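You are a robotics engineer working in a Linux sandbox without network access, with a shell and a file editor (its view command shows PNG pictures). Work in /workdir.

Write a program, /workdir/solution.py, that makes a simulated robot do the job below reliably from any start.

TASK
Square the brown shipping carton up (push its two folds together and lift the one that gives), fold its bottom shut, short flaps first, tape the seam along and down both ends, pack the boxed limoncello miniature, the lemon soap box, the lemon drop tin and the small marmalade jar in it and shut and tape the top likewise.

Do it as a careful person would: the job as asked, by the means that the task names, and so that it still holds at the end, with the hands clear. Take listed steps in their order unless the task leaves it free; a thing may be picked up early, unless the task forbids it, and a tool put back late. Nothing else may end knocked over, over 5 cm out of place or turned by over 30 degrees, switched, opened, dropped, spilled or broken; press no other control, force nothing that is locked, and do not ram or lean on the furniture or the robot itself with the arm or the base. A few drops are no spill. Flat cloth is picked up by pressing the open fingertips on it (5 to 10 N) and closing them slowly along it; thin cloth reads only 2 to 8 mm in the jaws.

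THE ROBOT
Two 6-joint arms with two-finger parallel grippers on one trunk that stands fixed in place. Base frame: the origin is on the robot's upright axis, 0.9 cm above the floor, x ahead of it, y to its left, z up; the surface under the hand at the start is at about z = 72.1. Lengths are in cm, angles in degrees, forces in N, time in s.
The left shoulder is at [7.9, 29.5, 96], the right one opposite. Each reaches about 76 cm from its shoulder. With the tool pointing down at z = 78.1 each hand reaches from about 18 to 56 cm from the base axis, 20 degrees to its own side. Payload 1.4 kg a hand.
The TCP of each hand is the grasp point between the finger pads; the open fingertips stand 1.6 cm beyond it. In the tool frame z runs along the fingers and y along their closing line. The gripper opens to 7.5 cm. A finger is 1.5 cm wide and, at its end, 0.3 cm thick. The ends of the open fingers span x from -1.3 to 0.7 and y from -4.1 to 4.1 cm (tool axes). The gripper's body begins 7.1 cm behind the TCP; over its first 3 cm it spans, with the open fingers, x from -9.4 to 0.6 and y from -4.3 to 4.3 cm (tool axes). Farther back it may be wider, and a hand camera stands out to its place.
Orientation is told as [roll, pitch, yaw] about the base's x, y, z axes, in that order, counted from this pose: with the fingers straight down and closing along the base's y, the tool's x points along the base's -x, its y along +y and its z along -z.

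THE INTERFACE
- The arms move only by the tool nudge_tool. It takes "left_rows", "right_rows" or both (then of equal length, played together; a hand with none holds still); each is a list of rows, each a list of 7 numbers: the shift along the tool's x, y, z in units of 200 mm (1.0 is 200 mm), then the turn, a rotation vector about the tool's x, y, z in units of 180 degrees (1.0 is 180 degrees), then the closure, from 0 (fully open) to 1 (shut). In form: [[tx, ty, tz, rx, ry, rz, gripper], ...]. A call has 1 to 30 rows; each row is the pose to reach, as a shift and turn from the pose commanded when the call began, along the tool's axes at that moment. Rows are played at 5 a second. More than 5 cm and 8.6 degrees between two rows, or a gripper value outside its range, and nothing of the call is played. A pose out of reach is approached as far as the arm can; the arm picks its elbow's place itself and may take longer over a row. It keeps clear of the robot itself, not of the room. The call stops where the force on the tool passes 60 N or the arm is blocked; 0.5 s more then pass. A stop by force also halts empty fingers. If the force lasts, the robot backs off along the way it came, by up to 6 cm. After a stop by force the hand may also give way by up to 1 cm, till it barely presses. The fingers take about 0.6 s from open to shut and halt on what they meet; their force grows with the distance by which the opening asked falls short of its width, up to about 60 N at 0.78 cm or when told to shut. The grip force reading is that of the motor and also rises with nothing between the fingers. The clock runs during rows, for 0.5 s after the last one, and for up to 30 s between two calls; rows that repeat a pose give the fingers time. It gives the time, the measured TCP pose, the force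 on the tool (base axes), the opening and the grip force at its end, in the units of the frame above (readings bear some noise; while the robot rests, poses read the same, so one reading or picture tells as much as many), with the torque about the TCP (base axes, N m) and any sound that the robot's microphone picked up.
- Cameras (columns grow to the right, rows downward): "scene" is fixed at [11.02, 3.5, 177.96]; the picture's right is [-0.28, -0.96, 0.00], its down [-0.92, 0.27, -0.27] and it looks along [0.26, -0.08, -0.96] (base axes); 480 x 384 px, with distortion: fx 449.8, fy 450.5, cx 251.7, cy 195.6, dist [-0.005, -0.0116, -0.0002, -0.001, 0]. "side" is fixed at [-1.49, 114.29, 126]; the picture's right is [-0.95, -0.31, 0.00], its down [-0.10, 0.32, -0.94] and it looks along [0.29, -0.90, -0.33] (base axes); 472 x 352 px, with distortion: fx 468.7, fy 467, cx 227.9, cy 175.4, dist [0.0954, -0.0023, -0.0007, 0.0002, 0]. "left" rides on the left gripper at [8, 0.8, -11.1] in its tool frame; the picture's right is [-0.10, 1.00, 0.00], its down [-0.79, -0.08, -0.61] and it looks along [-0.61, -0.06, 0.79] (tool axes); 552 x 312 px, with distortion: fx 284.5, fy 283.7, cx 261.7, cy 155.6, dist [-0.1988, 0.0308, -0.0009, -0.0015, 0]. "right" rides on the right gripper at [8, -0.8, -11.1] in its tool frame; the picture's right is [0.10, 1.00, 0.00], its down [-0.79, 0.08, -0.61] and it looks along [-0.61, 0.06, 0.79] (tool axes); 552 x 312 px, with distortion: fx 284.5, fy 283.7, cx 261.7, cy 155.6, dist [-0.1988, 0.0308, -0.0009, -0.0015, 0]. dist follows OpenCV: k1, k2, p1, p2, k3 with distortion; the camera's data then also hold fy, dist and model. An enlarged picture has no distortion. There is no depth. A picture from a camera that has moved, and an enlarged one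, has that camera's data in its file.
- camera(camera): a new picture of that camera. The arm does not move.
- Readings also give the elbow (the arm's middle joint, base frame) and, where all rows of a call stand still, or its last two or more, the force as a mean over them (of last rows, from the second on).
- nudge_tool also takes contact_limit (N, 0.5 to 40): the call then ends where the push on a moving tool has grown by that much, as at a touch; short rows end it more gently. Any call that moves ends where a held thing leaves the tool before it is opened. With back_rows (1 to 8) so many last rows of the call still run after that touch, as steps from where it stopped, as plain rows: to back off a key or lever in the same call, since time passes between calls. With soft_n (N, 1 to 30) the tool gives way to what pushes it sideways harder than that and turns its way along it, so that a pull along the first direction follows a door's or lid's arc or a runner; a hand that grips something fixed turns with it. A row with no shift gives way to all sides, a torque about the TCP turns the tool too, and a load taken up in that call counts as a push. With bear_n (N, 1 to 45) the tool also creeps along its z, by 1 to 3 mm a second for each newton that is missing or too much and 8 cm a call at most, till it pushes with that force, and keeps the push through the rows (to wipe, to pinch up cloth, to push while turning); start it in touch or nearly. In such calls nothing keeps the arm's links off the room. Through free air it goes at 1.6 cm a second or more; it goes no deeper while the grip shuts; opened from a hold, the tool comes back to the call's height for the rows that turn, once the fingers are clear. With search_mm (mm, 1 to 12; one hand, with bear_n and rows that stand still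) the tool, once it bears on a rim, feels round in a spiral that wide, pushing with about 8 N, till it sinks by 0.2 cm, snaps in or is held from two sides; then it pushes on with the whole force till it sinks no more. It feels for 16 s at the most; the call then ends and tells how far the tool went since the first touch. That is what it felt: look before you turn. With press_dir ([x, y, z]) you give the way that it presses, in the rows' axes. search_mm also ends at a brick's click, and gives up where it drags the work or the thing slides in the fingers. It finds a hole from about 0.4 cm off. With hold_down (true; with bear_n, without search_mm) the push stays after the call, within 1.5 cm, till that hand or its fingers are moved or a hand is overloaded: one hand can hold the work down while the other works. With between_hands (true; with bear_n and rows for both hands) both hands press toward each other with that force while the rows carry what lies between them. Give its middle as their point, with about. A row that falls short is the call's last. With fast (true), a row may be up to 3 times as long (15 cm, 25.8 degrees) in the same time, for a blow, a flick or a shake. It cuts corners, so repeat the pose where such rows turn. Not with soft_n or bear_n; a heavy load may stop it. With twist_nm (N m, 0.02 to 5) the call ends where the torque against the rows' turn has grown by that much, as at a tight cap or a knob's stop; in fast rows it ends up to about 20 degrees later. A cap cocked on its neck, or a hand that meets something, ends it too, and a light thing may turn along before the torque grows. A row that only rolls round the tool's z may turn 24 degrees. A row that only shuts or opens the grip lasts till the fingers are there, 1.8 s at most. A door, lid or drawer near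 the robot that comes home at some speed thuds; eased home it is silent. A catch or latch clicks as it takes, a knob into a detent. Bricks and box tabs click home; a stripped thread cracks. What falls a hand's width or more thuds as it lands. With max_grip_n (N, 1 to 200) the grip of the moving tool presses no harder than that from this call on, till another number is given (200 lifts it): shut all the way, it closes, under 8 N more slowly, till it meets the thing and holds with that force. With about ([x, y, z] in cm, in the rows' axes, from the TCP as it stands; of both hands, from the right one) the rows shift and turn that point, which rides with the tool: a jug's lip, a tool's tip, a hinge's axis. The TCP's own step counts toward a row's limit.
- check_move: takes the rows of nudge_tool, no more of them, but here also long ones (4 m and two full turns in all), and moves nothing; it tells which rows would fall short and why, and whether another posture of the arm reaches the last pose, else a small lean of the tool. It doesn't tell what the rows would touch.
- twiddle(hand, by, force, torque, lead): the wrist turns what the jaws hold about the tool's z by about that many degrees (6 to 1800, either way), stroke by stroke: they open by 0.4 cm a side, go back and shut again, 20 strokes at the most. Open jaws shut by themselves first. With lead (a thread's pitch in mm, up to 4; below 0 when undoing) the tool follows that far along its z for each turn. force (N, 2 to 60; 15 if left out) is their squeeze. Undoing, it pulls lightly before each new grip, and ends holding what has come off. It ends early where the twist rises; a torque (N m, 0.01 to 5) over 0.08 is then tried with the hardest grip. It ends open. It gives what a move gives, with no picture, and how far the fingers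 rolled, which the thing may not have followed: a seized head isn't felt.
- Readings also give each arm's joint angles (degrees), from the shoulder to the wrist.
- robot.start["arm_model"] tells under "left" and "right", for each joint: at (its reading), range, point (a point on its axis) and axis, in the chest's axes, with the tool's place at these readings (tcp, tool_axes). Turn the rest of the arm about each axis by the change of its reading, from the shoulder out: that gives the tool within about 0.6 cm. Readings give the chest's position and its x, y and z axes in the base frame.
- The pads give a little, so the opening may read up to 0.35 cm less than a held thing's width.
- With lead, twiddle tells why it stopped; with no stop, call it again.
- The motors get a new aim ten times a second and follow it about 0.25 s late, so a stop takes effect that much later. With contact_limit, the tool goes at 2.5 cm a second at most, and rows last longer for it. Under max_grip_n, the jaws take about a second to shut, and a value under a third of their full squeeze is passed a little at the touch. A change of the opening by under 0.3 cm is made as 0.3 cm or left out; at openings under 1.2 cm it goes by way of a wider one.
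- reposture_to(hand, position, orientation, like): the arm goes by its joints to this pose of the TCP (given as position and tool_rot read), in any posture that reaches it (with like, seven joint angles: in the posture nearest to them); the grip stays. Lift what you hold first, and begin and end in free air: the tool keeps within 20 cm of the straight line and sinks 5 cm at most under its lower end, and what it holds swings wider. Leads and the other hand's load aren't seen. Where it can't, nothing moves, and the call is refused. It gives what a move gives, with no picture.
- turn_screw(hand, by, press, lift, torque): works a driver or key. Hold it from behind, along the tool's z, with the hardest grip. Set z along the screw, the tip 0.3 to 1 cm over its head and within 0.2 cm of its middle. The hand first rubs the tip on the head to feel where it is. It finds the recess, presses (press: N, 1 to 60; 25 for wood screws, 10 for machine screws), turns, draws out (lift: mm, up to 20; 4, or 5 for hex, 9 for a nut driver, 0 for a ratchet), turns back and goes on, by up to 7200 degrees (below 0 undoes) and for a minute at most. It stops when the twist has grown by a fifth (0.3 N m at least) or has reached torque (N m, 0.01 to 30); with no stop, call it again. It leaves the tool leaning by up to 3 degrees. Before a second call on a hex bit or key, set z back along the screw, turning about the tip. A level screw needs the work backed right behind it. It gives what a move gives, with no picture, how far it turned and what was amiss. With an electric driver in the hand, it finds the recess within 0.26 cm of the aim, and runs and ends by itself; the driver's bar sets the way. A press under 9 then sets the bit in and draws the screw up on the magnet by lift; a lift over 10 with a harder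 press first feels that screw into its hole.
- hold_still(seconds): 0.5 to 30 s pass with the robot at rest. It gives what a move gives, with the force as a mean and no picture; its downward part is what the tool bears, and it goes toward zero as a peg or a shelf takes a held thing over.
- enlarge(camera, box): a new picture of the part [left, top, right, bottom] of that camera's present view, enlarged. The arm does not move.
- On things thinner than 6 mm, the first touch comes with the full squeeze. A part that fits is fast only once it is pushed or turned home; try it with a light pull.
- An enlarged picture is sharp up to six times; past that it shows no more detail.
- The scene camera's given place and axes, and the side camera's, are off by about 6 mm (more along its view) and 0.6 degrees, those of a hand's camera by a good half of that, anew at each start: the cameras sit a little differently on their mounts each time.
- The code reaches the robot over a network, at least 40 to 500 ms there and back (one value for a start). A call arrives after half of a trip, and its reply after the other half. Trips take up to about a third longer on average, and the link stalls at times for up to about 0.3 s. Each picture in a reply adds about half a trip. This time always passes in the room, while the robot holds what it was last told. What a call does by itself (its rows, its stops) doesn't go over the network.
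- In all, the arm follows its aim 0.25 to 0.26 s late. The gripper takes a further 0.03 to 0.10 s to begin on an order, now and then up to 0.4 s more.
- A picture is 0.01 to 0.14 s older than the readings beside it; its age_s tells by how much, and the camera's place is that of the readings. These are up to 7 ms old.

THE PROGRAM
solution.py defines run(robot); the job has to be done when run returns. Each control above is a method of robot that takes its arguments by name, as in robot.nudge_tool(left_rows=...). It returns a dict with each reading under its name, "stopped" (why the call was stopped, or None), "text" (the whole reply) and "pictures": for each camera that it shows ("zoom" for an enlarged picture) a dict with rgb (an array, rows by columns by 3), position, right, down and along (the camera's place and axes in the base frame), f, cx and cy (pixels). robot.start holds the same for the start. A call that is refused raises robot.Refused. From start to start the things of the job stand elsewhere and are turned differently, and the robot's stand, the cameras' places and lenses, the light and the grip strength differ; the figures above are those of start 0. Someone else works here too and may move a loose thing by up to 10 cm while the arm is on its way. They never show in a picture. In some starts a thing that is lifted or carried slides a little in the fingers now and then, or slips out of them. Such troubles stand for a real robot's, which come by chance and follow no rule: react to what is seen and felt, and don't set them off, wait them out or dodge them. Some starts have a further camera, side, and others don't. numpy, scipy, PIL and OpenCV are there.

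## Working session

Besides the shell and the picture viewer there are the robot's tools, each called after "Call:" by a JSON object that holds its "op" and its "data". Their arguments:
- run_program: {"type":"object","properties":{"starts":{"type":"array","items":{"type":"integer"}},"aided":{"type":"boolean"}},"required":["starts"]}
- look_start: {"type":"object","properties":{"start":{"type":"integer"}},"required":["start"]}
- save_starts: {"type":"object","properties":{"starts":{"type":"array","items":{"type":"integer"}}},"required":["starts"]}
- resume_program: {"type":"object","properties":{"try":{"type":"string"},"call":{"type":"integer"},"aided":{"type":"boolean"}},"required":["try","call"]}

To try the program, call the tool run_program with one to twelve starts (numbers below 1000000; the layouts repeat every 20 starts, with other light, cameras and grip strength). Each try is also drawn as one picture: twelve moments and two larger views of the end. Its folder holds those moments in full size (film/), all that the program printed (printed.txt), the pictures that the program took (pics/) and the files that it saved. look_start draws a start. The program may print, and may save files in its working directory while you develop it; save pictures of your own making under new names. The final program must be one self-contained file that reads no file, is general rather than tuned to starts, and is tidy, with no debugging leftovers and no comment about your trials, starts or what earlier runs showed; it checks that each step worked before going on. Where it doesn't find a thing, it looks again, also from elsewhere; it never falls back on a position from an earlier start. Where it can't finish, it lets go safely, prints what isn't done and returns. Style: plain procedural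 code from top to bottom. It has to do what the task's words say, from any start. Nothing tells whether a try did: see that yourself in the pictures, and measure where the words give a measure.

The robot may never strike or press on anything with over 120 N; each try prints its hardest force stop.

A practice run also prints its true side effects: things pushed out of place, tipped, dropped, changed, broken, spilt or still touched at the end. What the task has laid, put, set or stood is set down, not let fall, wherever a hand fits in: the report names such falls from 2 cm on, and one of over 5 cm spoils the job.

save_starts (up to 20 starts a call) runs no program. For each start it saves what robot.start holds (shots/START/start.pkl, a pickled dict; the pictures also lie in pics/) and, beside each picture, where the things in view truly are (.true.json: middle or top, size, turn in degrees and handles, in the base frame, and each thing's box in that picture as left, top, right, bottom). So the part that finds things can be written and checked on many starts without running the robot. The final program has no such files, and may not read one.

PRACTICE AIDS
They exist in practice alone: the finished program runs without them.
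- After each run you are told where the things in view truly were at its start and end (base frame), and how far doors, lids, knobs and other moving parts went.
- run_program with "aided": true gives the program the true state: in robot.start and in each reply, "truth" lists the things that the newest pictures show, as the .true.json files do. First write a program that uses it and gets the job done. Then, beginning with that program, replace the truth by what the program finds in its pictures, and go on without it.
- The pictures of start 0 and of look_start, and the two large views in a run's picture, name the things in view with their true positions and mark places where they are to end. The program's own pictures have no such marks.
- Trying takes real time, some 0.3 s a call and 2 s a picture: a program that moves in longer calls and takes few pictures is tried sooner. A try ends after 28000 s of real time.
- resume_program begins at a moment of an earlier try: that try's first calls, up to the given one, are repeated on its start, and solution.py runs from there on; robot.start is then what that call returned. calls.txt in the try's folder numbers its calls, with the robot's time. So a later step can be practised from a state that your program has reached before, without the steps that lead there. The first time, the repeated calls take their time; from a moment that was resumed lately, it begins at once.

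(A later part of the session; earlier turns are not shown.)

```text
truly, at the start (base frame, cm): brown shipping carton middle [39.3, -18.8, 73.0], turned -67.0 degrees; boxed limoncello miniature middle [45.1, 11.9, 75.6], turned -35.0 degrees; brown shipping carton inside top [35.2, -20.5, 80.7], turned -67.0 degrees; lemon soap box middle [39.9, 5.1, 75.1], turned -35.0 degrees; lemon drop tin middle [47.8, 23.3, 75.2], turned -38.0 degrees; small marmalade jar middle [55.4, 17.4, 75.8], turned -38.0 degrees; brown shipping carton left wall middle [37.9, -15.5, 73.7], turned to 2.0 degrees (shut 90.0, open 0.0); brown shipping carton left bottom flap middle [30.1, -18.9, 73.7], turned to 0.0 degrees (shut 90.0, open 0.0); terracotta tile middle [38.3, 55.7, 73.3], turned -87.0 degrees; brown shipping carton front bottom flap middle [31.1, -22.3, 73.0], turned to 0.0 degrees (shut 90.0, open 0.0); brown shipping carton left top flap middle [45.7, -12.2, 73.7], turned to 0.0 degrees (shut 90.0, open 0.0); brown shipping carton front top flap middle [47.4, -15.3, 73.0], turned to 0.0 degrees (shut 90.0, open 0.0); brown shipping carton back wall middle [45.2, -32.5, 73.9], turned to 178.0 degrees (shut 90.0, open 0.0); brown shipping carton back bottom flap middle [37.0, -36.0, 73.9], turned to 0.0 degrees (shut 90.0, open 0.0); folded blue t-shirt middle [57.8, 55.7, 78.0], turned -87.0 degrees; folded blue t-shirt middle [57.9, 55.2, 75.9], turned -86.0 degrees
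truly, at the end (base frame, cm): brown shipping carton middle [52.5, -13.3, 78.1], turned -47.0 degrees; boxed limoncello miniature middle [49.0, -13.4, 75.4], turned 136.0 degrees; brown shipping carton inside top [46.9, -18.5, 73.6], turned -47.0 degrees; lemon soap box middle [42.1, -15.7, 75.1], turned 133.0 degrees; lemon drop tin middle [42.7, -15.7, 78.2], turned -20.0 degrees; small marmalade jar middle [46.7, -20.7, 75.5], turned -166.0 degrees; brown shipping carton back top flap middle [44.1, -21.2, 83.1], turned to 90.3 degrees (shut 90.0, open 0.0)
truly, parts that move: brown shipping carton left wall turns from 90 (shut) to 0 (open) degrees: 2 at the start, 2 to 135 on the way, 89.4 at the end; brown shipping carton left bottom flap turns from 90 (shut) to 0 (open) degrees: 0 at the start, -0.5 to 155.9 on the way, 89.7 at the end; brown shipping carton front bottom flap turns from 90 (shut) to 0 (open) degrees: 0 at the start, -2.9 to 90.3 on the way, 90 at the end; brown shipping carton left top flap turns from 90 (shut) to 0 (open) degrees: 0 at the start, -53.2 to 111.8 on the way, 90 at the end; brown shipping carton front top flap turns from 90 (shut) to 0 (open) degrees: 0 at the start, -2.3 to 90.3 on the way, 90.3 at the end; brown shipping carton back wall turns from 90 (shut) to 0 (open) degrees: 178 at the start, 45 to 178 on the way, 90.6 at the end; brown shipping carton back bottom flap turns from 90 (shut) to 0 (open) degrees: 0 at the start, -2.7 to 90.3 on the way, 90 at the end; brown shipping carton back top flap turns from 90 (shut) to 0 (open) degrees: 0 at the start, -6.3 to 90.3 on the way, 90.3 at the end
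[ WARN:0@1397.611] global loadsave.cpp:1063 imwrite_ Unsupported depth image for selected encoder is fallbacked to CV_8U.
Trouble: the carton gives way to the tape gun
The carton is packed, and taped at both ends.

start 18: the program ran to its end; ended at 1968 s after 1050 calls; force stops 0; side effects: none; picture: runs/099_start18/film.png
truly, at the start (base frame, cm): brown shipping carton middle [29.6, -19.8, 72.7], turned -86.0 degrees; boxed limoncello miniature middle [35.6, 14.2, 75.1], turned -130.0 degrees; brown shipping carton inside top [25.1, -20.2, 80.3], turned -86.0 degrees; lemon soap box middle [29.4, 20.0, 74.7], turned -130.0 degrees; lemon drop tin middle [46.3, 10.1, 74.8], turned -133.0 degrees; small marmalade jar middle [40.4, 3.8, 75.4], turned -133.0 degrees; brown shipping carton left top flap middle [37.8, -15.7, 73.3], turned to 0.0 degrees (shut 90.0, open 0.0); brown shipping carton left wall middle [29.3, -16.3, 73.3], turned to 2.0 degrees (shut 90.0, open 0.0); brown shipping carton front top flap middle [38.4, -19.2, 72.7], turned to 0.0 degrees (shut 90.0, open 0.0); folded blue t-shirt middle [50.2, 54.5, 77.6], turned -91.0 degrees; terracotta tile middle [30.8, 56.0, 72.9], turned 89.0 degrees; folded blue t-shirt middle [50.2, 54.0, 75.6], turned -90.0 degrees; brown shipping carton left bottom flap middle [20.9, -16.9, 73.3], turned to 0.0 degrees (shut 90.0, open 0.0); brown shipping carton front bottom flap middle [20.7, -20.5, 72.7], turned to 0.0 degrees (shut 90.0, open 0.0); brown shipping carton back wall middle [30.6, -34.8, 73.6], turned to 178.0 degrees (shut 90.0, open 0.0); brown shipping carton back top flap middle [39.5, -34.2, 73.6], turned to 0.0 degrees (shut 90.0, open 0.0)
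truly, at the end (base frame, cm): brown shipping carton middle [45.7, -13.3, 77.7], turned -49.0 degrees; boxed limoncello miniature middle [41.9, -14.1, 74.9], turned -46.0 degrees; brown shipping carton inside top [39.9, -18.4, 73.3], turned -49.0 degrees; lemon soap box middle [35.2, -15.1, 74.6], turned 129.0 degrees; lemon drop tin middle [35.9, -15.6, 77.5], turned -42.0 degrees; small marmalade jar middle [39.5, -20.1, 74.9], turned 132.0 degrees; brown shipping carton back top flap middle [37.2, -21.2, 82.8], turned to 90.3 degrees (shut 90.0, open 0.0); brown shipping carton right top flap middle [44.8, -24.1, 82.4], turned to 90.0 degrees (shut 90.0, open 0.0); brown shipping carton back wall middle [34.4, -23.7, 77.7], turned to 91.4 degrees (shut 90.0, open 0.0)
truly, parts that move: brown shipping carton left top flap turns from 90 (shut) to 0 (open) degrees: 0 at the start, -58.9 to 112.7 on the way, 90 at the end; brown shipping carton left wall turns from 90 (shut) to 0 (open) degrees: 2 at the start, 2 to 135 on the way, 88.6 at the end; brown shipping carton front top flap turns from 90 (shut) to 0 (open) degrees: 0 at the start, -1.3 to 90.3 on the way, 90.3 at the end; brown shipping carton left bottom flap turns from 90 (shut) to 0 (open) degrees: 0 at the start, -0.5 to 158.2 on the way, 89.7 at the end; brown shipping carton front bottom flap turns from 90 (shut) to 0 (open) degrees: 0 at the start, -2.3 to 90.3 on the way, 90 at the end; brown shipping carton back wall turns from 90 (shut) to 0 (open) degrees: 178 at the start, 45 to 178 on the way, 91.4 at the end; brown shipping carton back top flap turns from 90 (shut) to 0 (open) degrees: 0 at the start, -2.3 to 90.3 on the way, 90.3 at the end; brown shipping carton back bottom flap turns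 from 90 (shut) to 0 (open) degrees: 0 at the start, -1.7 to 90.3 on the way, 90 at the end
[ WARN:0@1518.647] global loadsave.cpp:1063 imwrite_ Unsupported depth image for selected encoder is fallbacked to CV_8U.
Trouble: a thing slipped out of the right hand
The carton is packed, and taped at both ends.

start 19: the program ran to its end; ended at 2313 s after 1382 calls; force stops 0; side effects: none; picture: runs/099_start19/film.png
truly, at the start (base frame, cm): brown shipping carton middle [39.6, -8.4, 72.7], turned -61.0 degrees; boxed limoncello miniature middle [43.8, 19.7, 75.1], turned 126.0 degrees; brown shipping carton inside top [35.7, -10.5, 80.4], turned -61.0 degrees; lemon soap box middle [51.0, 24.4, 74.7], turned 126.0 degrees; lemon drop tin middle [37.7, 9.7, 74.9], turned 123.0 degrees; small marmalade jar middle [32.2, 18.1, 75.4], turned 123.0 degrees; brown shipping carton left bottom flap middle [30.4, -9.4, 73.3], turned to 0.0 degrees (shut 90.0, open 0.0); brown shipping carton front bottom flap middle [31.8, -12.7, 72.7], turned to 0.0 degrees (shut 90.0, open 0.0); brown shipping carton left wall middle [37.9, -5.3, 73.3], turned to 2.0 degrees (shut 90.0, open 0.0); brown shipping carton left top flap middle [45.3, -1.2, 73.3], turned to 0.0 degrees (shut 90.0, open 0.0); brown shipping carton back bottom flap middle [39.0, -25.8, 73.6], turned to 0.0 degrees (shut 90.0, open 0.0); brown shipping carton front top flap middle [47.3, -4.1, 72.7], turned to 0.0 degrees (shut 90.0, open 0.0); order board middle [42.1, 18.6, 72.9], turned 123.0 degrees; brown shipping carton back wall middle [46.8, -21.5, 73.6], turned to 178.0 degrees (shut 90.0, open 0.0); brown shipping carton right bottom flap middle [41.1, -28.7, 72.9], turned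 to -0.0 degrees (shut 90.0, open 0.0); brown shipping carton right wall middle [48.5, -24.6, 72.9], turned to 2.0 degrees (shut 90.0, open 0.0)
truly, at the end (base frame, cm): brown shipping carton middle [54.1, -7.6, 77.7], turned -43.0 degrees; boxed limoncello miniature middle [50.1, -8.5, 75.0], turned 138.0 degrees; brown shipping carton inside top [48.9, -13.2, 73.3], turned -43.0 degrees; lemon soap box middle [43.8, -10.9, 74.6], turned 135.0 degrees; lemon drop tin middle [44.0, -10.8, 77.7], turned -72.0 degrees; small marmalade jar middle [49.0, -14.9, 75.2], turned -10.0 degrees
truly, parts that move: brown shipping carton left bottom flap turns from 90 (shut) to 0 (open) degrees: 0 at the start, -0.3 to 153.4 on the way, 89.7 at the end; brown shipping carton front bottom flap turns from 90 (shut) to 0 (open) degrees: 0 at the start, -6.4 to 90.3 on the way, 90 at the end; brown shipping carton left wall turns from 90 (shut) to 0 (open) degrees: 2 at the start, 2 to 135 on the way, 89.8 at the end; brown shipping carton left top flap turns from 90 (shut) to 0 (open) degrees: 0 at the start, -53.7 to 109 on the way, 90 at the end; brown shipping carton back bottom flap turns from 90 (shut) to 0 (open) degrees: 0 at the start, -5.8 to 90.3 on the way, 90 at the end; brown shipping carton front top flap turns from 90 (shut) to 0 (open) degrees: 0 at the start, -3.3 to 90.3 on the way, 90.3 at the end; brown shipping carton back wall turns from 90 (shut) to 0 (open) degrees: 178 at the start, 45 to 178 on the way, 90.2 at the end; brown shipping carton right bottom flap turns from 90 (shut) to 0 (open) degrees: -0 at the start, -6.4 to 155.6 on the way, 89.7 at the end
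[ WARN:0@1436.894] global loadsave.cpp:1063 imwrite_ Unsupported depth image for selected encoder is fallbacked to CV_8U.
Trouble: the tape gun is not back in its place
Trouble: the tape gun is not back in its place
Trouble: the tape gun is not back in its place
Trouble: the tape gun is not back in its place
Trouble: the tape gun is not back in its place
Not done: put the tape gun back
```

```bash
cd /workdir; for s in 3 5 11; do echo == $s; tail -n 22 runs/099_start$s/log.txt | cut -c1-220; done; cat src/tape.py
```

```text
== 3
[174] bend: (45 -15 -46) a85 (29 0) sh0.77 | a85 lb=28 rb=-0
[184] bend: (44 -15 -46) a86 (29 29) sh0.73 | a86 lb=28 rb=28
   check every row is in reach
[223] pair (3 -0 4 -0 5 0) 16/16: (45 -15 -46) a87 (72 64) sh0.72 | a87 lb=65 rb=63
[231] crease r 2.0/2.1: (44 -14 -48) a87  sh0.64 | a87 lb=85
[239] crease r 2.1/2.1: (45 -16 -44) a87  sh0.62 | a87 lb=84 rb=82
[271] back (8 1 10 1) 16/16: (46 -15 -47) a88 (47 -1) sh0.83 | a88 bb=-1 fb=46 rb=85
[312] front (6 1 9 3) 16/16: (45 -16 -49) a87 (48 45) sh0.88 | a87 bb=47 fb=45
CHECKPOINT 3 call 313 clock 580.6
   gun move [ 0.  0. 40.] room 17.9
   close gun 0.60 (-0.2 -0.2) 2
   close gun 0.68 (0.0 -0.3) 3
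   gun grip 2.17
   hold 2.9 share 0.84 aim 12.1 real 5.5 (48 39 73 30 82 -10)
   hold 1.6 share 0.99 aim 7.2 real 4.5 (27 58 53 40 35 19)
   [382] heard: snap
   tape 3 9 3 True 26
Trouble: the carton is not to be seen
   FAILED [399] see_carton:1414 < tape_end:2051
Trouble: the carton is not to be seen
   FAILED [409] see_carton:1414 < take_stock:2293
Not done: tape the bottom, pack the goods, fold the top shut, tape the top, put the tape gun back
== 5
[345] left (3 1 6 1) 15/15: (44 -16 -29) a89 (71 64) sh0.71 | a88 lb=63 rb=63
[353] crease r 2.0/2.1: (44 -16 -30) a88  sh0.72 | a87 lb=124
[360] crease r 2.1/2.1: (45 -16 -27) a88  sh0.67 | a88 lb=82 rb=97
[379] carry r 1.9 0-9 to (45 -15 -45): (45 -15 -45) a88  sh0.64 | a88 lb=82 rb=95
[416] back (6 1 14 2) 16/16: (45 -15 -45) a88 (48 -1) sh0.80 | a88 bb=-1 fb=48 rb=85
[453] front (6 4 8 5) 16/16: (45 -16 -46) a88 (45 48) sh0.89 | a88 bb=45 fb=47
CHECKPOINT 3 call 454 clock 848.3
   gun move [ 0.  0. 30.] room 11.2
   close gun 0.62 (-0.2 0.0) 2
   close gun 0.69 (0.2 -0.2) 4
   gun grip 2.2
   hold 2.9 share 0.83 aim 11.9 real 5.5 (49 37 77 27 84 -7)
   push 9.5
   hold 2.5 share 1.00 aim 8.2 real 5.3 (29 57 50 49 42 16)
   [522] heard: snap
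   tape 4 10 3 True 26
   [528] heard: thud
Trouble: the carton is not to be seen
   FAILED [539] see_carton:1414 < tape_end:2051
Trouble: the carton is not to be seen
   FAILED [549] see_carton:1414 < take_stock:2293
Not done: tape the bottom, pack the goods, fold the top shut, tape the top, put the tape gun back
== 11
[225] pair (9 0 9 0 9 0) 8/16: (45 -15 -46) a86  sh0.73 | a87 
[265] left (3 1 4 1) 15/15: (45 -16 -44) a90 (68) sh0.68 WIDE2 | a90 rb=66
[288] right (3 1 7 1) 15/15: (45 -14 -36) a91 (67 67) sh0.68 | a92 lb=65 rb=66
[298] crease r 2.0/2.1: (44 -13 -35) a86  sh0.65 WIDE2 | a87 lb=119
[305] crease r 2.0/2.1: (45 -14 -32) a87  sh0.61 | a87 lb=85 rb=100
[324] carry r 1.8 0-9 to (45 -15 -45): (45 -15 -44) a87  sh0.60 | a87 lb=85 rb=95
[355] back (6 0 10 0) 16/16: (45 -15 -46) a88 (48 -1) sh0.56 | a88 bb=-1 fb=49
[398] front (4 -1 9 5) 16/16: (46 -15 -48) a88 (53 49) sh0.77 | a88 bb=52 fb=48
CHECKPOINT 3 call 399 clock 823.9
   gun move [-4.  2. 20.] room 20.5
   close gun 0.56 (-0.3 -0.3) 2
   close gun 0.67 (0.3 -0.2) 0
   gun grip 2.19
   hold 2.9 share 0.84 aim 12.0 real 5.5 (47 38 75 28 82 -10)
   hold 1.6 share 1.00 aim 7.2 real 4.4 (26 58 54 41 35 18)
   [468] heard: snap
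   tape 4 9 3 True 26
Trouble: the carton is not to be seen
   FAILED [483] see_carton:1414 < tape_end:2051
Trouble: the carton is not to be seen
   FAILED [493] see_carton:1414 < take_stock:2293
Not done: tape the bottom, pack the goods, fold the top shut, tape the top, put the tape gun back
# ---------------------------------------------------------------- the tape gun

ROLLER, ROLLER_RADIUS, GUN_WEIGHT, GUN_MIDDLE = vec(10.6, -6.15, 2.9), 1.2, 4.7, vec(-1, -0.5, 2.5)
GUN_BALLS = np.array([(*(2.8 * toward(a))[:2], 2.9, 3.1) for a in range(0, 360, 45)] + [(x, -2.75, 2.9, 1.8) for x in (-11, -14, -17.3)]
                     + [(6.5, -3.5, 2.9, 2.2)])
GUN_NOSE = np.array([(10.3, y, z, 2) for y in (-3, -6) for z in (1.5, 4.3)])
GUN_HANDLE, HOLD, END_WALL, LEGS = 2.2, 28, (LENGTH + BOARD) / 2 + ROLLER_RADIUS, {'bottom': 5.8, 'top': 4.7}
GUN_GRIP = placed((-7.2, -2.75, 0.9), rot((0, 1, 0), -20) @ down(180))


def gun_at(point, way, pitch):
    """The gun's pose with its roller at a point, heading this way, its handle tilted forward from upright."""
    R = axes(np.cross(UP, way), -UP * math.cos(math.radians(pitch)) - way * math.sin(math.radians(pitch)))
    return placed(point, R, ROLLER)


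def swing_gun(goal, wary):
    """Takes the gun by its handle from behind and slides it over the bench."""
    G = S['poses']['gun']
    grips = [placed((x, -2.75, 1.2 + abs(tilt) / 30), rot((0, 1, 0), -lean) @ rot((1, 0, 0), tilt) @ down()) for x in (-9, -12) for lean in range(0, 51, 10)
             for tilt in range(-28, 29, 7)]
    way = [shifted(G, 7 * UP)] + [between(G, goal, t) for t in np.linspace(0, 1, 5)] + [shifted(goal, 7 * UP)]
    paths = np.array(way) @ np.array(grips)[:, None]
    paths[:, (0, -1)] = eased('right', paths[:, (0, -1)])
    path = list(paths[choose('right', paths, -4 * np.abs(paths[:, 1, 2, 1]), 2, opening=6, boxes=boxes_but('gun'), touching=True)[0]])
    travel('right', path[0], 6)
    if wary and not see_close('right', 'gun'):
        return
    move(right=path[1], speed=6, wait=1)
    grip(right=0, wait=7, options={'max_grip_n': 14})
    rise = (measured('right')[2, 3] - path[1][2, 3]) * UP
    if abs(gap('right') - GUN_HANDLE) < 0.6 and rise[2] < 2:
        follow(right=[shifted(T, rise + UP) for T in path[1:-1] + path[-2:-1]] + [shifted(path[-2], rise)])
        note_thing('gun', goal)
    release('right', 6, [eased('right', shifted(measured('right'), 6 * UP))])


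def bearing(G, push=(0, 0, 0)):
    """The right hand's aim that holds the gun in this pose and pushes so with its roller."""
    return pressing('right', G @ GUN_GRIP, (GUN_WEIGHT * UP, at(inv(GUN_GRIP), GUN_MIDDLE)), (push, at(inv(GUN_GRIP), ROLLER)))


def gun_move():
    """The least shift and turn of the gun after which the right hand can take its handle with the camera to the front."""
    G = S['poses']['gun']
    moves = grid_of(range(-24, 5, 2), range(-12, 13, 2), range(-70, 81, 10))
    places = bench_pose((*G[:2, 3], heading(G[:3, 0])) + moves)
    room = room_for(places, GUN_BALLS[:, :3], 1 - np.minimum(GUN_BALLS[:, 0], 0), 'gun')
    bonus = np.minimum(room - 5, 0) - np.linalg.norm(moves * (1, 1, 0.08), axis=1) / 20 - 0.4 * moves.any(1)
    paths = np.stack([places @ pose(rise * UP) @ GUN_GRIP for rise in (0, 8)], 1)
    k = choose('right', paths, bonus, 2.2, opening=7, boxes=boxes_but('gun'), touching=True, partner=False)[0]
    if S.get('verbose') and moves[k].any(): print('   gun move', moves[k], 'room %.1f' % room[k])  #dev
    return moves[k].any(), places[k]


def note_gun_held(balls):
    S['held']['right'] = np.column_stack([at(inv(GUN_GRIP), balls[:, :3]), balls[:, 3]])


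def carry_gun(G):
    """Takes the gun through free air to a pose; here its nose, too, has to keep clear of all things."""
    note_gun_held(np.vstack([GUN_BALLS, GUN_NOSE]))
    way = route('right', measured('right'), G @ GUN_GRIP, 5)
    note_gun_held(GUN_BALLS)
    move(speed=22, right=[bearing(T @ inv(GUN_GRIP)) for T in way])


def take_gun():
    for attempt in range(6):
        see_thing('gun')
        needed, G = gun_move()
        if needed:
            swing_gun(G, attempt < 2)
            continue
        travel('right', shifted(G, 7 * UP) @ GUN_GRIP, 7)
        if attempt > 2 or see_close('right', 'gun'):
            move(right=G @ GUN_GRIP, speed=6, wait=2)
            grip(right=0, wait=5)
            print('   gun grip', gap('right'))  #dev
            if abs(gap('right') - GUN_HANDLE) < 0.6:
                del S['things']['gun']
                note_gun_held(GUN_BALLS)
                return move(right=[bearing(shifted(G, z * UP)) for z in (1, 7)], speed=8, wait=2)
            release('right', 7, [shifted(G, 7 * UP) @ GUN_GRIP])
    raise Failed('the tape gun cannot be taken')


def put_gun_back():
    for attempt in range(4):
        see_thing('gun')
        distance, angle = apart(S['poses']['gun'], S['gun home'])
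        if distance < 2.5 and angle < 15:
            return
        swing_gun(S['gun home'], attempt < 1)
    raise Failed('the tape gun is not back in its place')


def lay_gun():
    """Lays the gun back where it was taken."""
    G = S['poses']['gun']
    carry_gun(shifted(G, 7 * UP))
    move(right=[bearing(shifted(G, 0.5 * UP)), G @ GUN_GRIP], speed=3, wait=2)
    release('right', 7, [shifted(G, 7 * UP) @ GUN_GRIP])
    note_thing('gun', G)


def gun_over(end, ahead, rise):
    """The gun's pose with its roller so far along the seam from the middle, and so far above it."""
    return gun_at(seam_point(end, -ahead, rise), -S['carton'][:3, 0], np.interp(ahead, (-12, -7, 10.5, 12), (13, 18, 44, 54)))


def roller_now():
    return at(measured('right') @ inv(GUN_GRIP), ROLLER)


def rips_heard():
    """The tape rips every two centimetres or so as it comes off the roll, and snaps when it is cut."""
    return S['heard'].split('snap')[0].count('rip')


def roll(end, first, last, normal):
    """Presses the roller on a face of the carton and rolls it to a place or over the face's edge; counts the rips of the tape."""
    before, miss, depths, push = rips_heard(), np.zeros(3), [], 6.5 + 1.5 * normal[2]
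    for place in np.linspace(first, last, 2 + int(math.dist(first, last) / 1.4)):
        G, near_edge = gun_over(end, *place), place[0] == -END_WALL and place[1] > -1.5
        move(right=bearing(shifted(G, miss), -(5 if near_edge else push) * normal), speed=4, wait=1)
        while not (depths or normal[2] or rips_heard() > before) and push < 9:
            push += 1.5
            move(right=bearing(G, -push * normal), speed=4, wait=1)
        short = at(G, ROLLER) - roller_now()
        depths.append(short @ normal)
        miss = np.clip(miss + 0.6 * (short - normal * depths[-1]), -2.5, 2.5)
        if near_edge and depths[-1] > np.median(depths) + 0.6:
            break
        if depths[-1] > 3:
            move(right=bearing(shifted(G, 3 * normal)), speed=4)
            raise Failed('the carton gives way to the tape gun')
    if push > 6.5 and not normal[2]: print('   push', push)  #dev
    return rips_heard() - before


def best_hold(end, holds, bonus, stations, opening):
    """Of these poses, the one in which the left hand presses best while the gun passes these stations."""
    mates = np.array([gun_over(end, *station) @ GUN_GRIP for station in stations])
    shut = (S['carton'], S['angle'], {**S['folds'], **{(wall, end): 90 for wall in WALLS}})
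    merit = merits('left', holds[:, None].repeat(len(mates), 1), bonus, opening=opening, touching=True, partner=mates, **surroundings([shut]))
    best = np.argsort(-merit)[:400]
    aims, share = utmost('left', holds[best], (-HOLD * UP, TIP))
    k = np.argmax(merit[best] + 3 * share + 3 * np.minimum(arms_apart(aims[:, None], mates).min(1) - 6.5, 0))
    if S.get('verbose'): print('   hold %.1f share %.2f aim %.1f real %.1f' % (merit[best[k]] - bonus[best[k]], share[k], arms_apart(aims[k], mates).min(), 3 + clearance('left', holds[[best[k]] * len(mates)], opening, [], partner=mates)[1].min()), fm(solve_arm('left', holds[best[k]])[0], 0))  #dev
    return holds[best[k]], shut


def hold_shut(end):
    """The open fingers of the left hand, one on either side of the seam, press both long flaps down."""
    K = S['carton']
    turns = np.array([rot(UP, spin) @ rot(K[:3, 2], lean) @ axes(-UP, side * K[:3, 0]) for side in (1, -1) for lean in range(-50, 51, 5)
                      for spin in (0, -12, 12)])
    holds = placed([seam_point(end, along, 0.2) for along in (-3, -4.5)], turns).reshape(-1, 4, 4)
    bonus = -2 * holds[:, 2, 2] - np.abs(holds[:, :3, 1] @ K[:3, 0]) + np.tile((0.3, 0), len(turns))
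    T, shut = best_hold(end, holds, bonus, [(-END_WALL, 1.2), (-7, 1.2)], FULL_GAP)
    travel('left', eased('left', shifted(T, 9 * UP)), FULL_GAP)
    move(speed=4, left=eased('left', shifted(T, 4 * UP)))
    for push in (7, 14, 21, HOLD):
        height = np.clip(at(measured('left'), TIP)[2] - at(T, TIP)[2] - 2, 0, 2)
        move(speed=5, wait=1, left=pressing('left', shifted(T, height * UP), (-push * UP, TIP)))
    note_carton(*shut)
    return T


def hold_aside(end):
    """The closed fingers of the left hand press the carton down beside the way of the gun."""
    spots = [seam_point(end, along) + 6 * np.cross(UP, S['carton'][:3, 0]) for along in (-5, -2, 1, 4)]
    holds = placed(spots, slanted(range(-170, -49, 8), range(20, 69, 8), range(0, 360, 15))).reshape(-1, 4, 4)
    T = best_hold(end, holds, -2 * holds[:, 2, 2], ((-7, 1.2), (-3, 1.2), (2, 1.2), (7, 1.2), (12, 1.2), (12.5, -5)), 0.1)[0]
    travel('left', eased('left', shifted(T, 3 * UP)), 0.1)
    move(left=[T] + [pressing('left', T, (-push * UP, TIP)) for push in (8, HOLD)], speed=5, wait=2)
    return T


def cutting(end, tilt):
    """The gun's pose at the end of its run, tilted on to its blade."""
    G = gun_over(end, END_WALL, -LEGS[end])
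    return turned(G, at(G, ROLLER), np.cross(UP, S['carton'][:3, 0]), tilt)


def tape_seam(end):
    """Runs the gun up one end wall, along the seam and down the other wall, and cuts the tape; tells whether all of it took."""
    hold, way, top, leg = hold_shut(end), -S['carton'][:3, 0], ROLLER_RADIUS, -LEGS[end]
    carry_gun(gun_over(end, -END_WALL - 3, -4))
    S['heard'] = ''
    move(right=bearing(gun_over(end, -END_WALL, leg)), speed=4)
    roll(end, (-END_WALL, leg), (-END_WALL, top), -way)
    S['heard'] = S['heard'].split('snap')[-1]
    first_leg = rips_heard()
    roll(end, (np.clip((roller_now() - S['carton'][:3, 3]) @ way + 0.6, -10.2, -7.2), top), (-7, top), UP)
    move(left=[hold, shifted(hold, 4 * way + 6 * UP)], speed=8)
    hold = hold_aside(end)
    seam = roll(end, (-6, top), (10.4, top), UP)
    below_edge = min(roller_now()[2] - seam_point(end, 0, top)[2], 0) - 2
    corner = (10.6, top), (END_WALL, top), (END_WALL + 0.7, 0), (END_WALL + 0.4, below_edge)
    move(right=[bearing(gun_over(end, *place)) for place in corner], speed=4)
    last_leg = roll(end, (END_WALL, below_edge), (END_WALL, leg), way)
    if last_leg == 1:
        last_leg += roll(end, (END_WALL, leg - 0.4), (END_WALL, leg - 0.7), way)
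    for tilt in (26, 32, 38):
        move(right=[bearing(cutting(end, a), -4 * way) for a in (0, tilt)], speed=4, turn_speed=15, wait=2)
        if 'snap' in S['heard']:
            break
    move(right=[bearing(shifted(cutting(end, tilt), back * way)) for back in (0, 4)], speed=4)
    move(left=[hold, eased('left', shifted(hold, 5 * UP))], speed=8)
    print('   tape', first_leg, seam, last_leg, 'snap' in S['heard'], tilt)  #dev
    return min(first_leg, last_leg) >= 2 and seam >= 6 and 'snap' in S['heard']


def tape_shows(end):
    """Whether the seam is of a warmer colour than the flaps beside it, all along."""
    view = look('scene', S['carton'][:3, 3])
    spots = at(S['carton'], grid_of(np.linspace(-9, 9, 9), ENDS[end] * HEIGHT / 2, (-6, -5, 5, 6, -0.5, 0, 0.5)))
    warmth = sample(view['warmth'], project(view, spots)[0]).reshape(9, -1)
    print('   seam', fm(np.median(warmth[:, 4:], 1) - np.median(warmth[:, :4], 1), 1))  #dev
    return (np.median(warmth[:, 4:], 1) - np.median(warmth[:, :4], 1) > 0.08).all()
```

```bash
cd /workdir; ls runs/099_start3/ runs/099_start3/film | head -60; cat tools/lg2.py; sed -n 1,60p src/find.py
```

```text
runs/099_start3/:
calls.txt
ck_1.pkl
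ck_2.pkl
ck_3.pkl
close_0316.pkl
close_0333.pkl
film
film.png
log.pkl
log.txt
pics
printed.txt
sight_0116.pkl
sight_0128.pkl
sight_0145.pkl
sight_0164.pkl
sight_0174.pkl
sight_0184.pkl
sight_0223.pkl
sight_0231.pkl
sight_0239.pkl
sight_0271.pkl
sight_0312.pkl
sight_0397.pkl
sight_0407.pkl
solution.py

runs/099_start3/film:
00_0s.png
01_32s.png
02_75s.png
03_118s.png
04_155s.png
05_222s.png
06_281s.png
07_400s.png
08_502s.png
09_691s.png
10_756s.png
11_774s.png
"""lg2.py RUN FROM TO [step]: fingertips (measured, aim-measured, force) in the frame of the carton as last seen before FROM"""
exec(open('/workdir/tools/lib.py').read())
d='/workdir/runs/'+sys.argv[1]; a0,b0=int(sys.argv[2]),int(sys.argv[3]); st=int((sys.argv[4:]or[1])[0])
sight(min(f for f in glob.glob(d+'/sight_*') if int(f[-8:-4])>a0))
K=S['carton']; C=pose(on_bench(K[:3,3]),rot(UP,heading(K[:3,0]))); print('carton',fm(carton_place()))
for n,r,a in pickle.load(open(d+'/log.pkl','rb'))[::st]:
    if a0<=n<=b0:
        S['reading']=r
        print(n,' | '.join(fm(at(inv(C)@measured(h),TIP))+fm(force(h)@C[:3,:3],0)+' %.2f/%.1f'%(gap(h),grip_force(h))*int(0.3<gap(h)<7.3) for h in HANDS if measured(h)[2,3]<S['table']+38),r.get('heard') or '')
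# ---------------------------------------------------------------- calibration on the flat carton

FLAT_ANGLE = 2.0


def lying(x, y, yaw, angle, table):
    """The pose of the carton as it lies on its front wall."""
    return pose((x, y, table + BOARD + WIDTH / 2 * math.sin(math.radians(angle))), rot(UP, yaw))


def fingertip_pixels(views):
    """Where the tips of the open fingers show in the views of one hand: (point of the tool, pixel) pairs."""
    light, pairs = np.median([v['light'] for v in views], 0), []
    for side in (1, -1):
        tip = vec(0.7, 3.87 * side, 1.6)
        corner = project(views[0], tip, views[0]['given'])[0].astype(int) - 32
        patch = light[corner[1]:corner[1] + 75, corner[0]:corner[0] + 64]
        dark, bright = np.percentile(patch[50:], 10), np.median(patch[:25])
        labels, count = ndimage.label(patch < (dark + bright) / 2)
        rows, columns = np.nonzero(labels == 1 + np.argmax(np.bincount(labels[-1], minlength=2)[1:]))
        if bright - dark > 0.3 and len(rows) and rows.min() > 1:
            pairs.append((tip, corner + vec(columns[rows <= rows.min() + 1].mean(), rows.min() - 0.5)))
    return pairs


def viewpoints(hand, target, count):
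    """Clear hand poses, as unlike each other as may be, from which the hand's camera sees a point."""
    q = np.random.default_rng(0).uniform((-40, -30, 35, -75, 30, -105), (85, 80, 150, 78, 150, 105), (250000, 6))
    T = tool_pose(hand, q)
    sight = target - T[:, :3, 3] - T[:, :3, :3] @ vec(8, 0, -11.1)
    far = np.linalg.norm(sight, axis=1)
    good = ((T[:, :3, :3] @ unit((-0.5, 0, 0.87)) * sight).sum(1) > 0.99 * far) & (far > 25) & (far < 36) & (-sight[:, 2] > 0.6 * far)
    q, T = q[good], T[good]
    q = q[(clearance(hand, T, FULL_GAP)[1] > 5) & (np.abs(solve_arm(hand, T)[0] - q).max(1) < 1)]
    if len(q) < count:
        return tool_pose(hand, q)
    picks = [np.argmin(q[:, 5])]
    while len(picks) < count:
        picks.append(np.argmax(np.linalg.norm((q[:, None] - q[picks]) / q.std(0), axis=2).min(1)))
    return tool_pose(hand, q[sorted(picks, key=lambda i: q[i, 5])])


def look_from(hand, T):
    travel(hand, T, FULL_GAP)
    note(S['robot'].hold_still(seconds=0.5))
    return look(hand)


def small_move(v):
    return pose(v[:3], from_rotvec(v[3:6]))


def adjust(K, views, reaches):
    """Finds joint offsets, camera mounts and bench height from views of the flat carton; gives the carton's pose."""
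    boxes, fixes = list(panels(K, FLAT_ANGLE).values()), []
    for view in views:
        view['pose'] = camera_pose(view)
        x, share, information = fit_edges(lambda v: (boxes, [view['pose'] @ small_move(v)]), np.zeros(6), (1.5, 1.5, 1.5, 4, 4, 4),
                                          [view], reaches)
        if share > 0.5:
```

View /workdir/runs/099_start3/film.png

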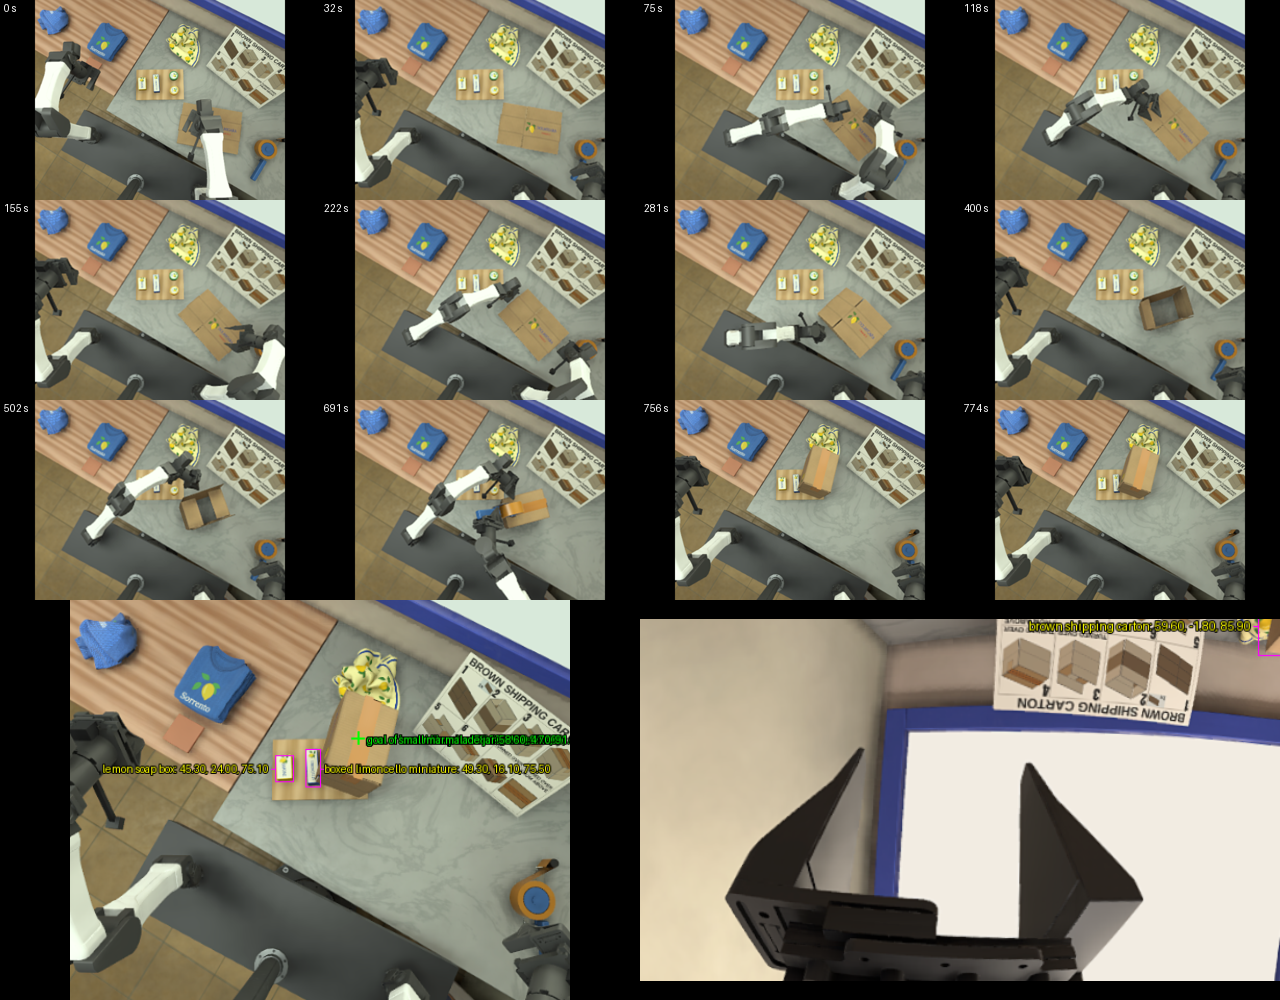

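```bash
cd /workdir && python3 tools/lg2.py 099_start3 356 392; python3 tools/lg2.py 099_start5 500 530 | cut -c1-60 | tail -32
```

```text
carton (45.2 -15.9 -48.9)
356 (-5.2 6.0 21.0)(-1 -1 -1) | (4.7 1.9 36.5)(-0 -2 4) 2.17/59.0 
357 (-5.4 6.0 16.6)(-3 -2 27) | (4.7 1.9 36.5)(-1 -1 2) 2.17/59.3 
358 (-5.4 6.0 16.6)(-2 -2 26) | (3.5 1.9 36.4)(1 2 3) 2.17/59.5 
359 (-5.4 6.0 16.6)(-2 -1 27) | (1.8 2.0 36.2)(2 1 3) 2.17/59.5 
360 (-5.4 6.0 16.6)(-3 -2 27) | (-0.5 2.2 36.1)(0 0 2) 2.17/59.4 rip
361 (-5.4 6.0 16.6)(-2 -1 26) | (-2.7 2.4 35.9)(2 0 3) 2.17/58.6 rip
362 (-5.4 6.0 16.6)(-2 -2 26) | (-4.7 2.5 35.8)(1 1 4) 2.17/59.0 rip
363 (-5.4 6.0 16.6)(-1 -1 26) | (-6.8 2.5 35.6)(1 -0 1) 2.17/59.1 rip
364 (-5.4 6.0 16.6)(-3 -2 26) | (-8.8 2.5 35.4)(2 1 3) 2.17/59.1 
365 (-5.4 6.0 16.6)(-2 -1 26) | (-10.7 2.4 35.1)(0 0 3) 2.17/59.2 rip
366 (-5.4 6.0 16.6)(-3 -1 26) | (-12.7 2.3 34.9)(1 -0 2) 2.17/59.0 rip
367 (-5.4 6.0 16.6)(-2 -1 26) | (-14.5 2.4 34.7)(0 1 5) 2.17/58.9 rip
368 (-5.4 6.0 16.6)(-3 -1 26) | (-16.4 2.4 34.4)(1 -1 2) 2.17/58.8 
369 (-5.4 6.0 16.6)(-2 -2 26) | (-18.4 2.5 34.0)(0 0 4) 2.17/58.7 rip
370 (-5.4 6.0 16.6)(-2 -1 26) | (-20.3 2.5 33.6)(1 -0 2) 2.17/59.0 rip
372 (-5.4 6.0 16.6)(-2 -2 26) | (-25.2 2.1 29.3)(-1 -0 -3) 2.17/58.7 
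374 (-5.1 6.1 16.6)(-2 -2 26) | (-24.2 1.9 29.0)(-5 1 -4) 2.17/59.0 rip
376 (-5.1 6.1 16.6)(-2 -1 26) | (-24.2 2.1 27.6)(-6 -0 -2) 2.17/58.7 rip
378 (-5.0 6.1 16.6)(-2 -2 26) | (-24.2 2.2 26.2)(-7 -0 -3) 2.17/58.3 rip
380 (-5.0 6.1 16.6)(-2 -1 25) | (-24.3 2.2 25.1)(-5 -0 -2) 2.17/58.7 
382 (-5.0 6.1 16.6)(-2 -1 26) | (-17.7 2.2 29.9)(-4 -0 -4) 2.17/58.7 snap
383 (-5.0 6.1 16.6)(-2 -1 26) | (-21.6 2.0 29.5)(1 -2 -4) 2.17/59.3 
385 (-4.9 6.2 22.3)(2 2 -1) | (-21.6 2.0 29.5)(-0 -1 -4) 2.17/58.6 
387 (-5.5 11.2 23.5)(7 6 -0) | (-21.6 2.0 29.5)(1 -0 -4) 2.17/59.5 
388 (-21.6 2.0 29.5)(1 -1 -4) 2.17/58.9 
389 (33.7 -26.2 13.8)(-4 -1 -5) 2.17/59.6 
390 (31.0 -38.1 8.3)(-2 1 -3) 2.17/58.6 
391 (31.0 -38.4 1.2)(-2 -0 0) 2.17/59.0 
392 (31.0 -38.4 1.2)(0 -0 -0) 2.17/58.8 
carton (44.6 -15.6 -45.9)
501 (-5.0 6.0 20.8)(-4 -2 -1) | (5.5 2.0 36.8)(-0 1 3) 2.17/
502 (-5.4 6.1 16.7)(-0 -1 26) | (5.6 2.0 36.7)(-0 1 4) 2.17/
503 (-5.4 6.1 16.7)(-0 -0 27) | (3.7 2.0 36.6)(1 1 4) 2.17/5
504 (-5.4 6.1 16.7)(-0 -0 26) | (1.7 2.0 36.4)(1 -0 2) 2.17/
505 (-5.4 6.1 16.7)(-1 -1 26) | (-0.6 2.2 36.3)(1 0 2) 2.17/
506 (-5.4 6.1 16.7)(-1 -0 26) | (-2.8 2.2 36.1)(1 -2 2) 2.17
507 (-5.4 6.1 16.7)(-2 -0 27) | (-4.8 2.3 35.9)(3 1 3) 2.17/
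508 (-5.4 6.1 16.7)(0 -1 27) | (-6.9 2.3 35.7)(1 1 3) 2.17/5
509 (-5.4 6.1 16.7)(-1 -0 26) | (-8.8 2.4 35.6)(1 0 2) 2.17/
510 (-5.4 6.1 16.7)(-1 0 27) | (-10.7 2.3 35.3)(1 1 3) 2.17/
511 (-5.4 6.2 16.7)(-1 -1 26) | (-12.8 2.3 35.0)(2 -1 4) 2.1
512 (-5.4 6.1 16.7)(-1 -1 26) | (-14.5 2.3 34.8)(1 1 2) 2.17
513 (-5.4 6.1 16.7)(-1 0 26) | (-16.5 2.3 34.5)(1 1 3) 2.17/
514 (-5.4 6.1 16.7)(-0 -0 26) | (-18.3 2.4 34.1)(1 -1 2) 2.1
515 (-5.4 6.1 16.7)(-1 -1 26) | (-20.4 2.4 33.7)(2 -1 3) 2.1
517 (-5.4 6.1 16.7)(-1 -1 27) | (-25.0 2.1 29.3)(-1 1 -3) 2.
518 (-5.4 6.1 16.7)(-1 -1 26) | (-24.6 2.1 29.2)(-7 1 -3) 2.
519 (-5.4 6.1 16.7)(-1 -1 26) | (-24.5 2.1 28.1)(-7 0 -2) 2.
520 (-5.4 6.1 16.7)(-1 -1 26) | (-24.4 2.0 26.6)(-6 -0 -3) 2
521 (-5.4 6.2 16.7)(-1 -1 26) | (-24.5 2.0 25.4)(-6 -1 -2) 2
522 (-5.4 6.2 16.7)(-1 -2 26) | (-18.0 2.5 30.3)(-5 0 -4) 2.
523 (-5.4 6.1 16.7)(-1 0 27) | (-21.5 2.0 29.6)(3 -4 -6) 2.2
525 (-4.9 6.1 22.5)(5 1 -2) | (-21.6 2.1 29.7)(0 -1 -5) 2.20
527 (-4.5 9.8 23.5)(9 4 2) | (-21.6 2.1 29.7)(1 -0 -4) 2.20/
528 (-21.6 2.1 29.7)(1 -2 -4) 2.20/55.0 thud
529 (30.0 -20.3 24.5)(2 -0 -4) 2.17/54.7 
530 (22.6 -36.5 8.5)(1 -1 -2) 2.17/54.7 
```

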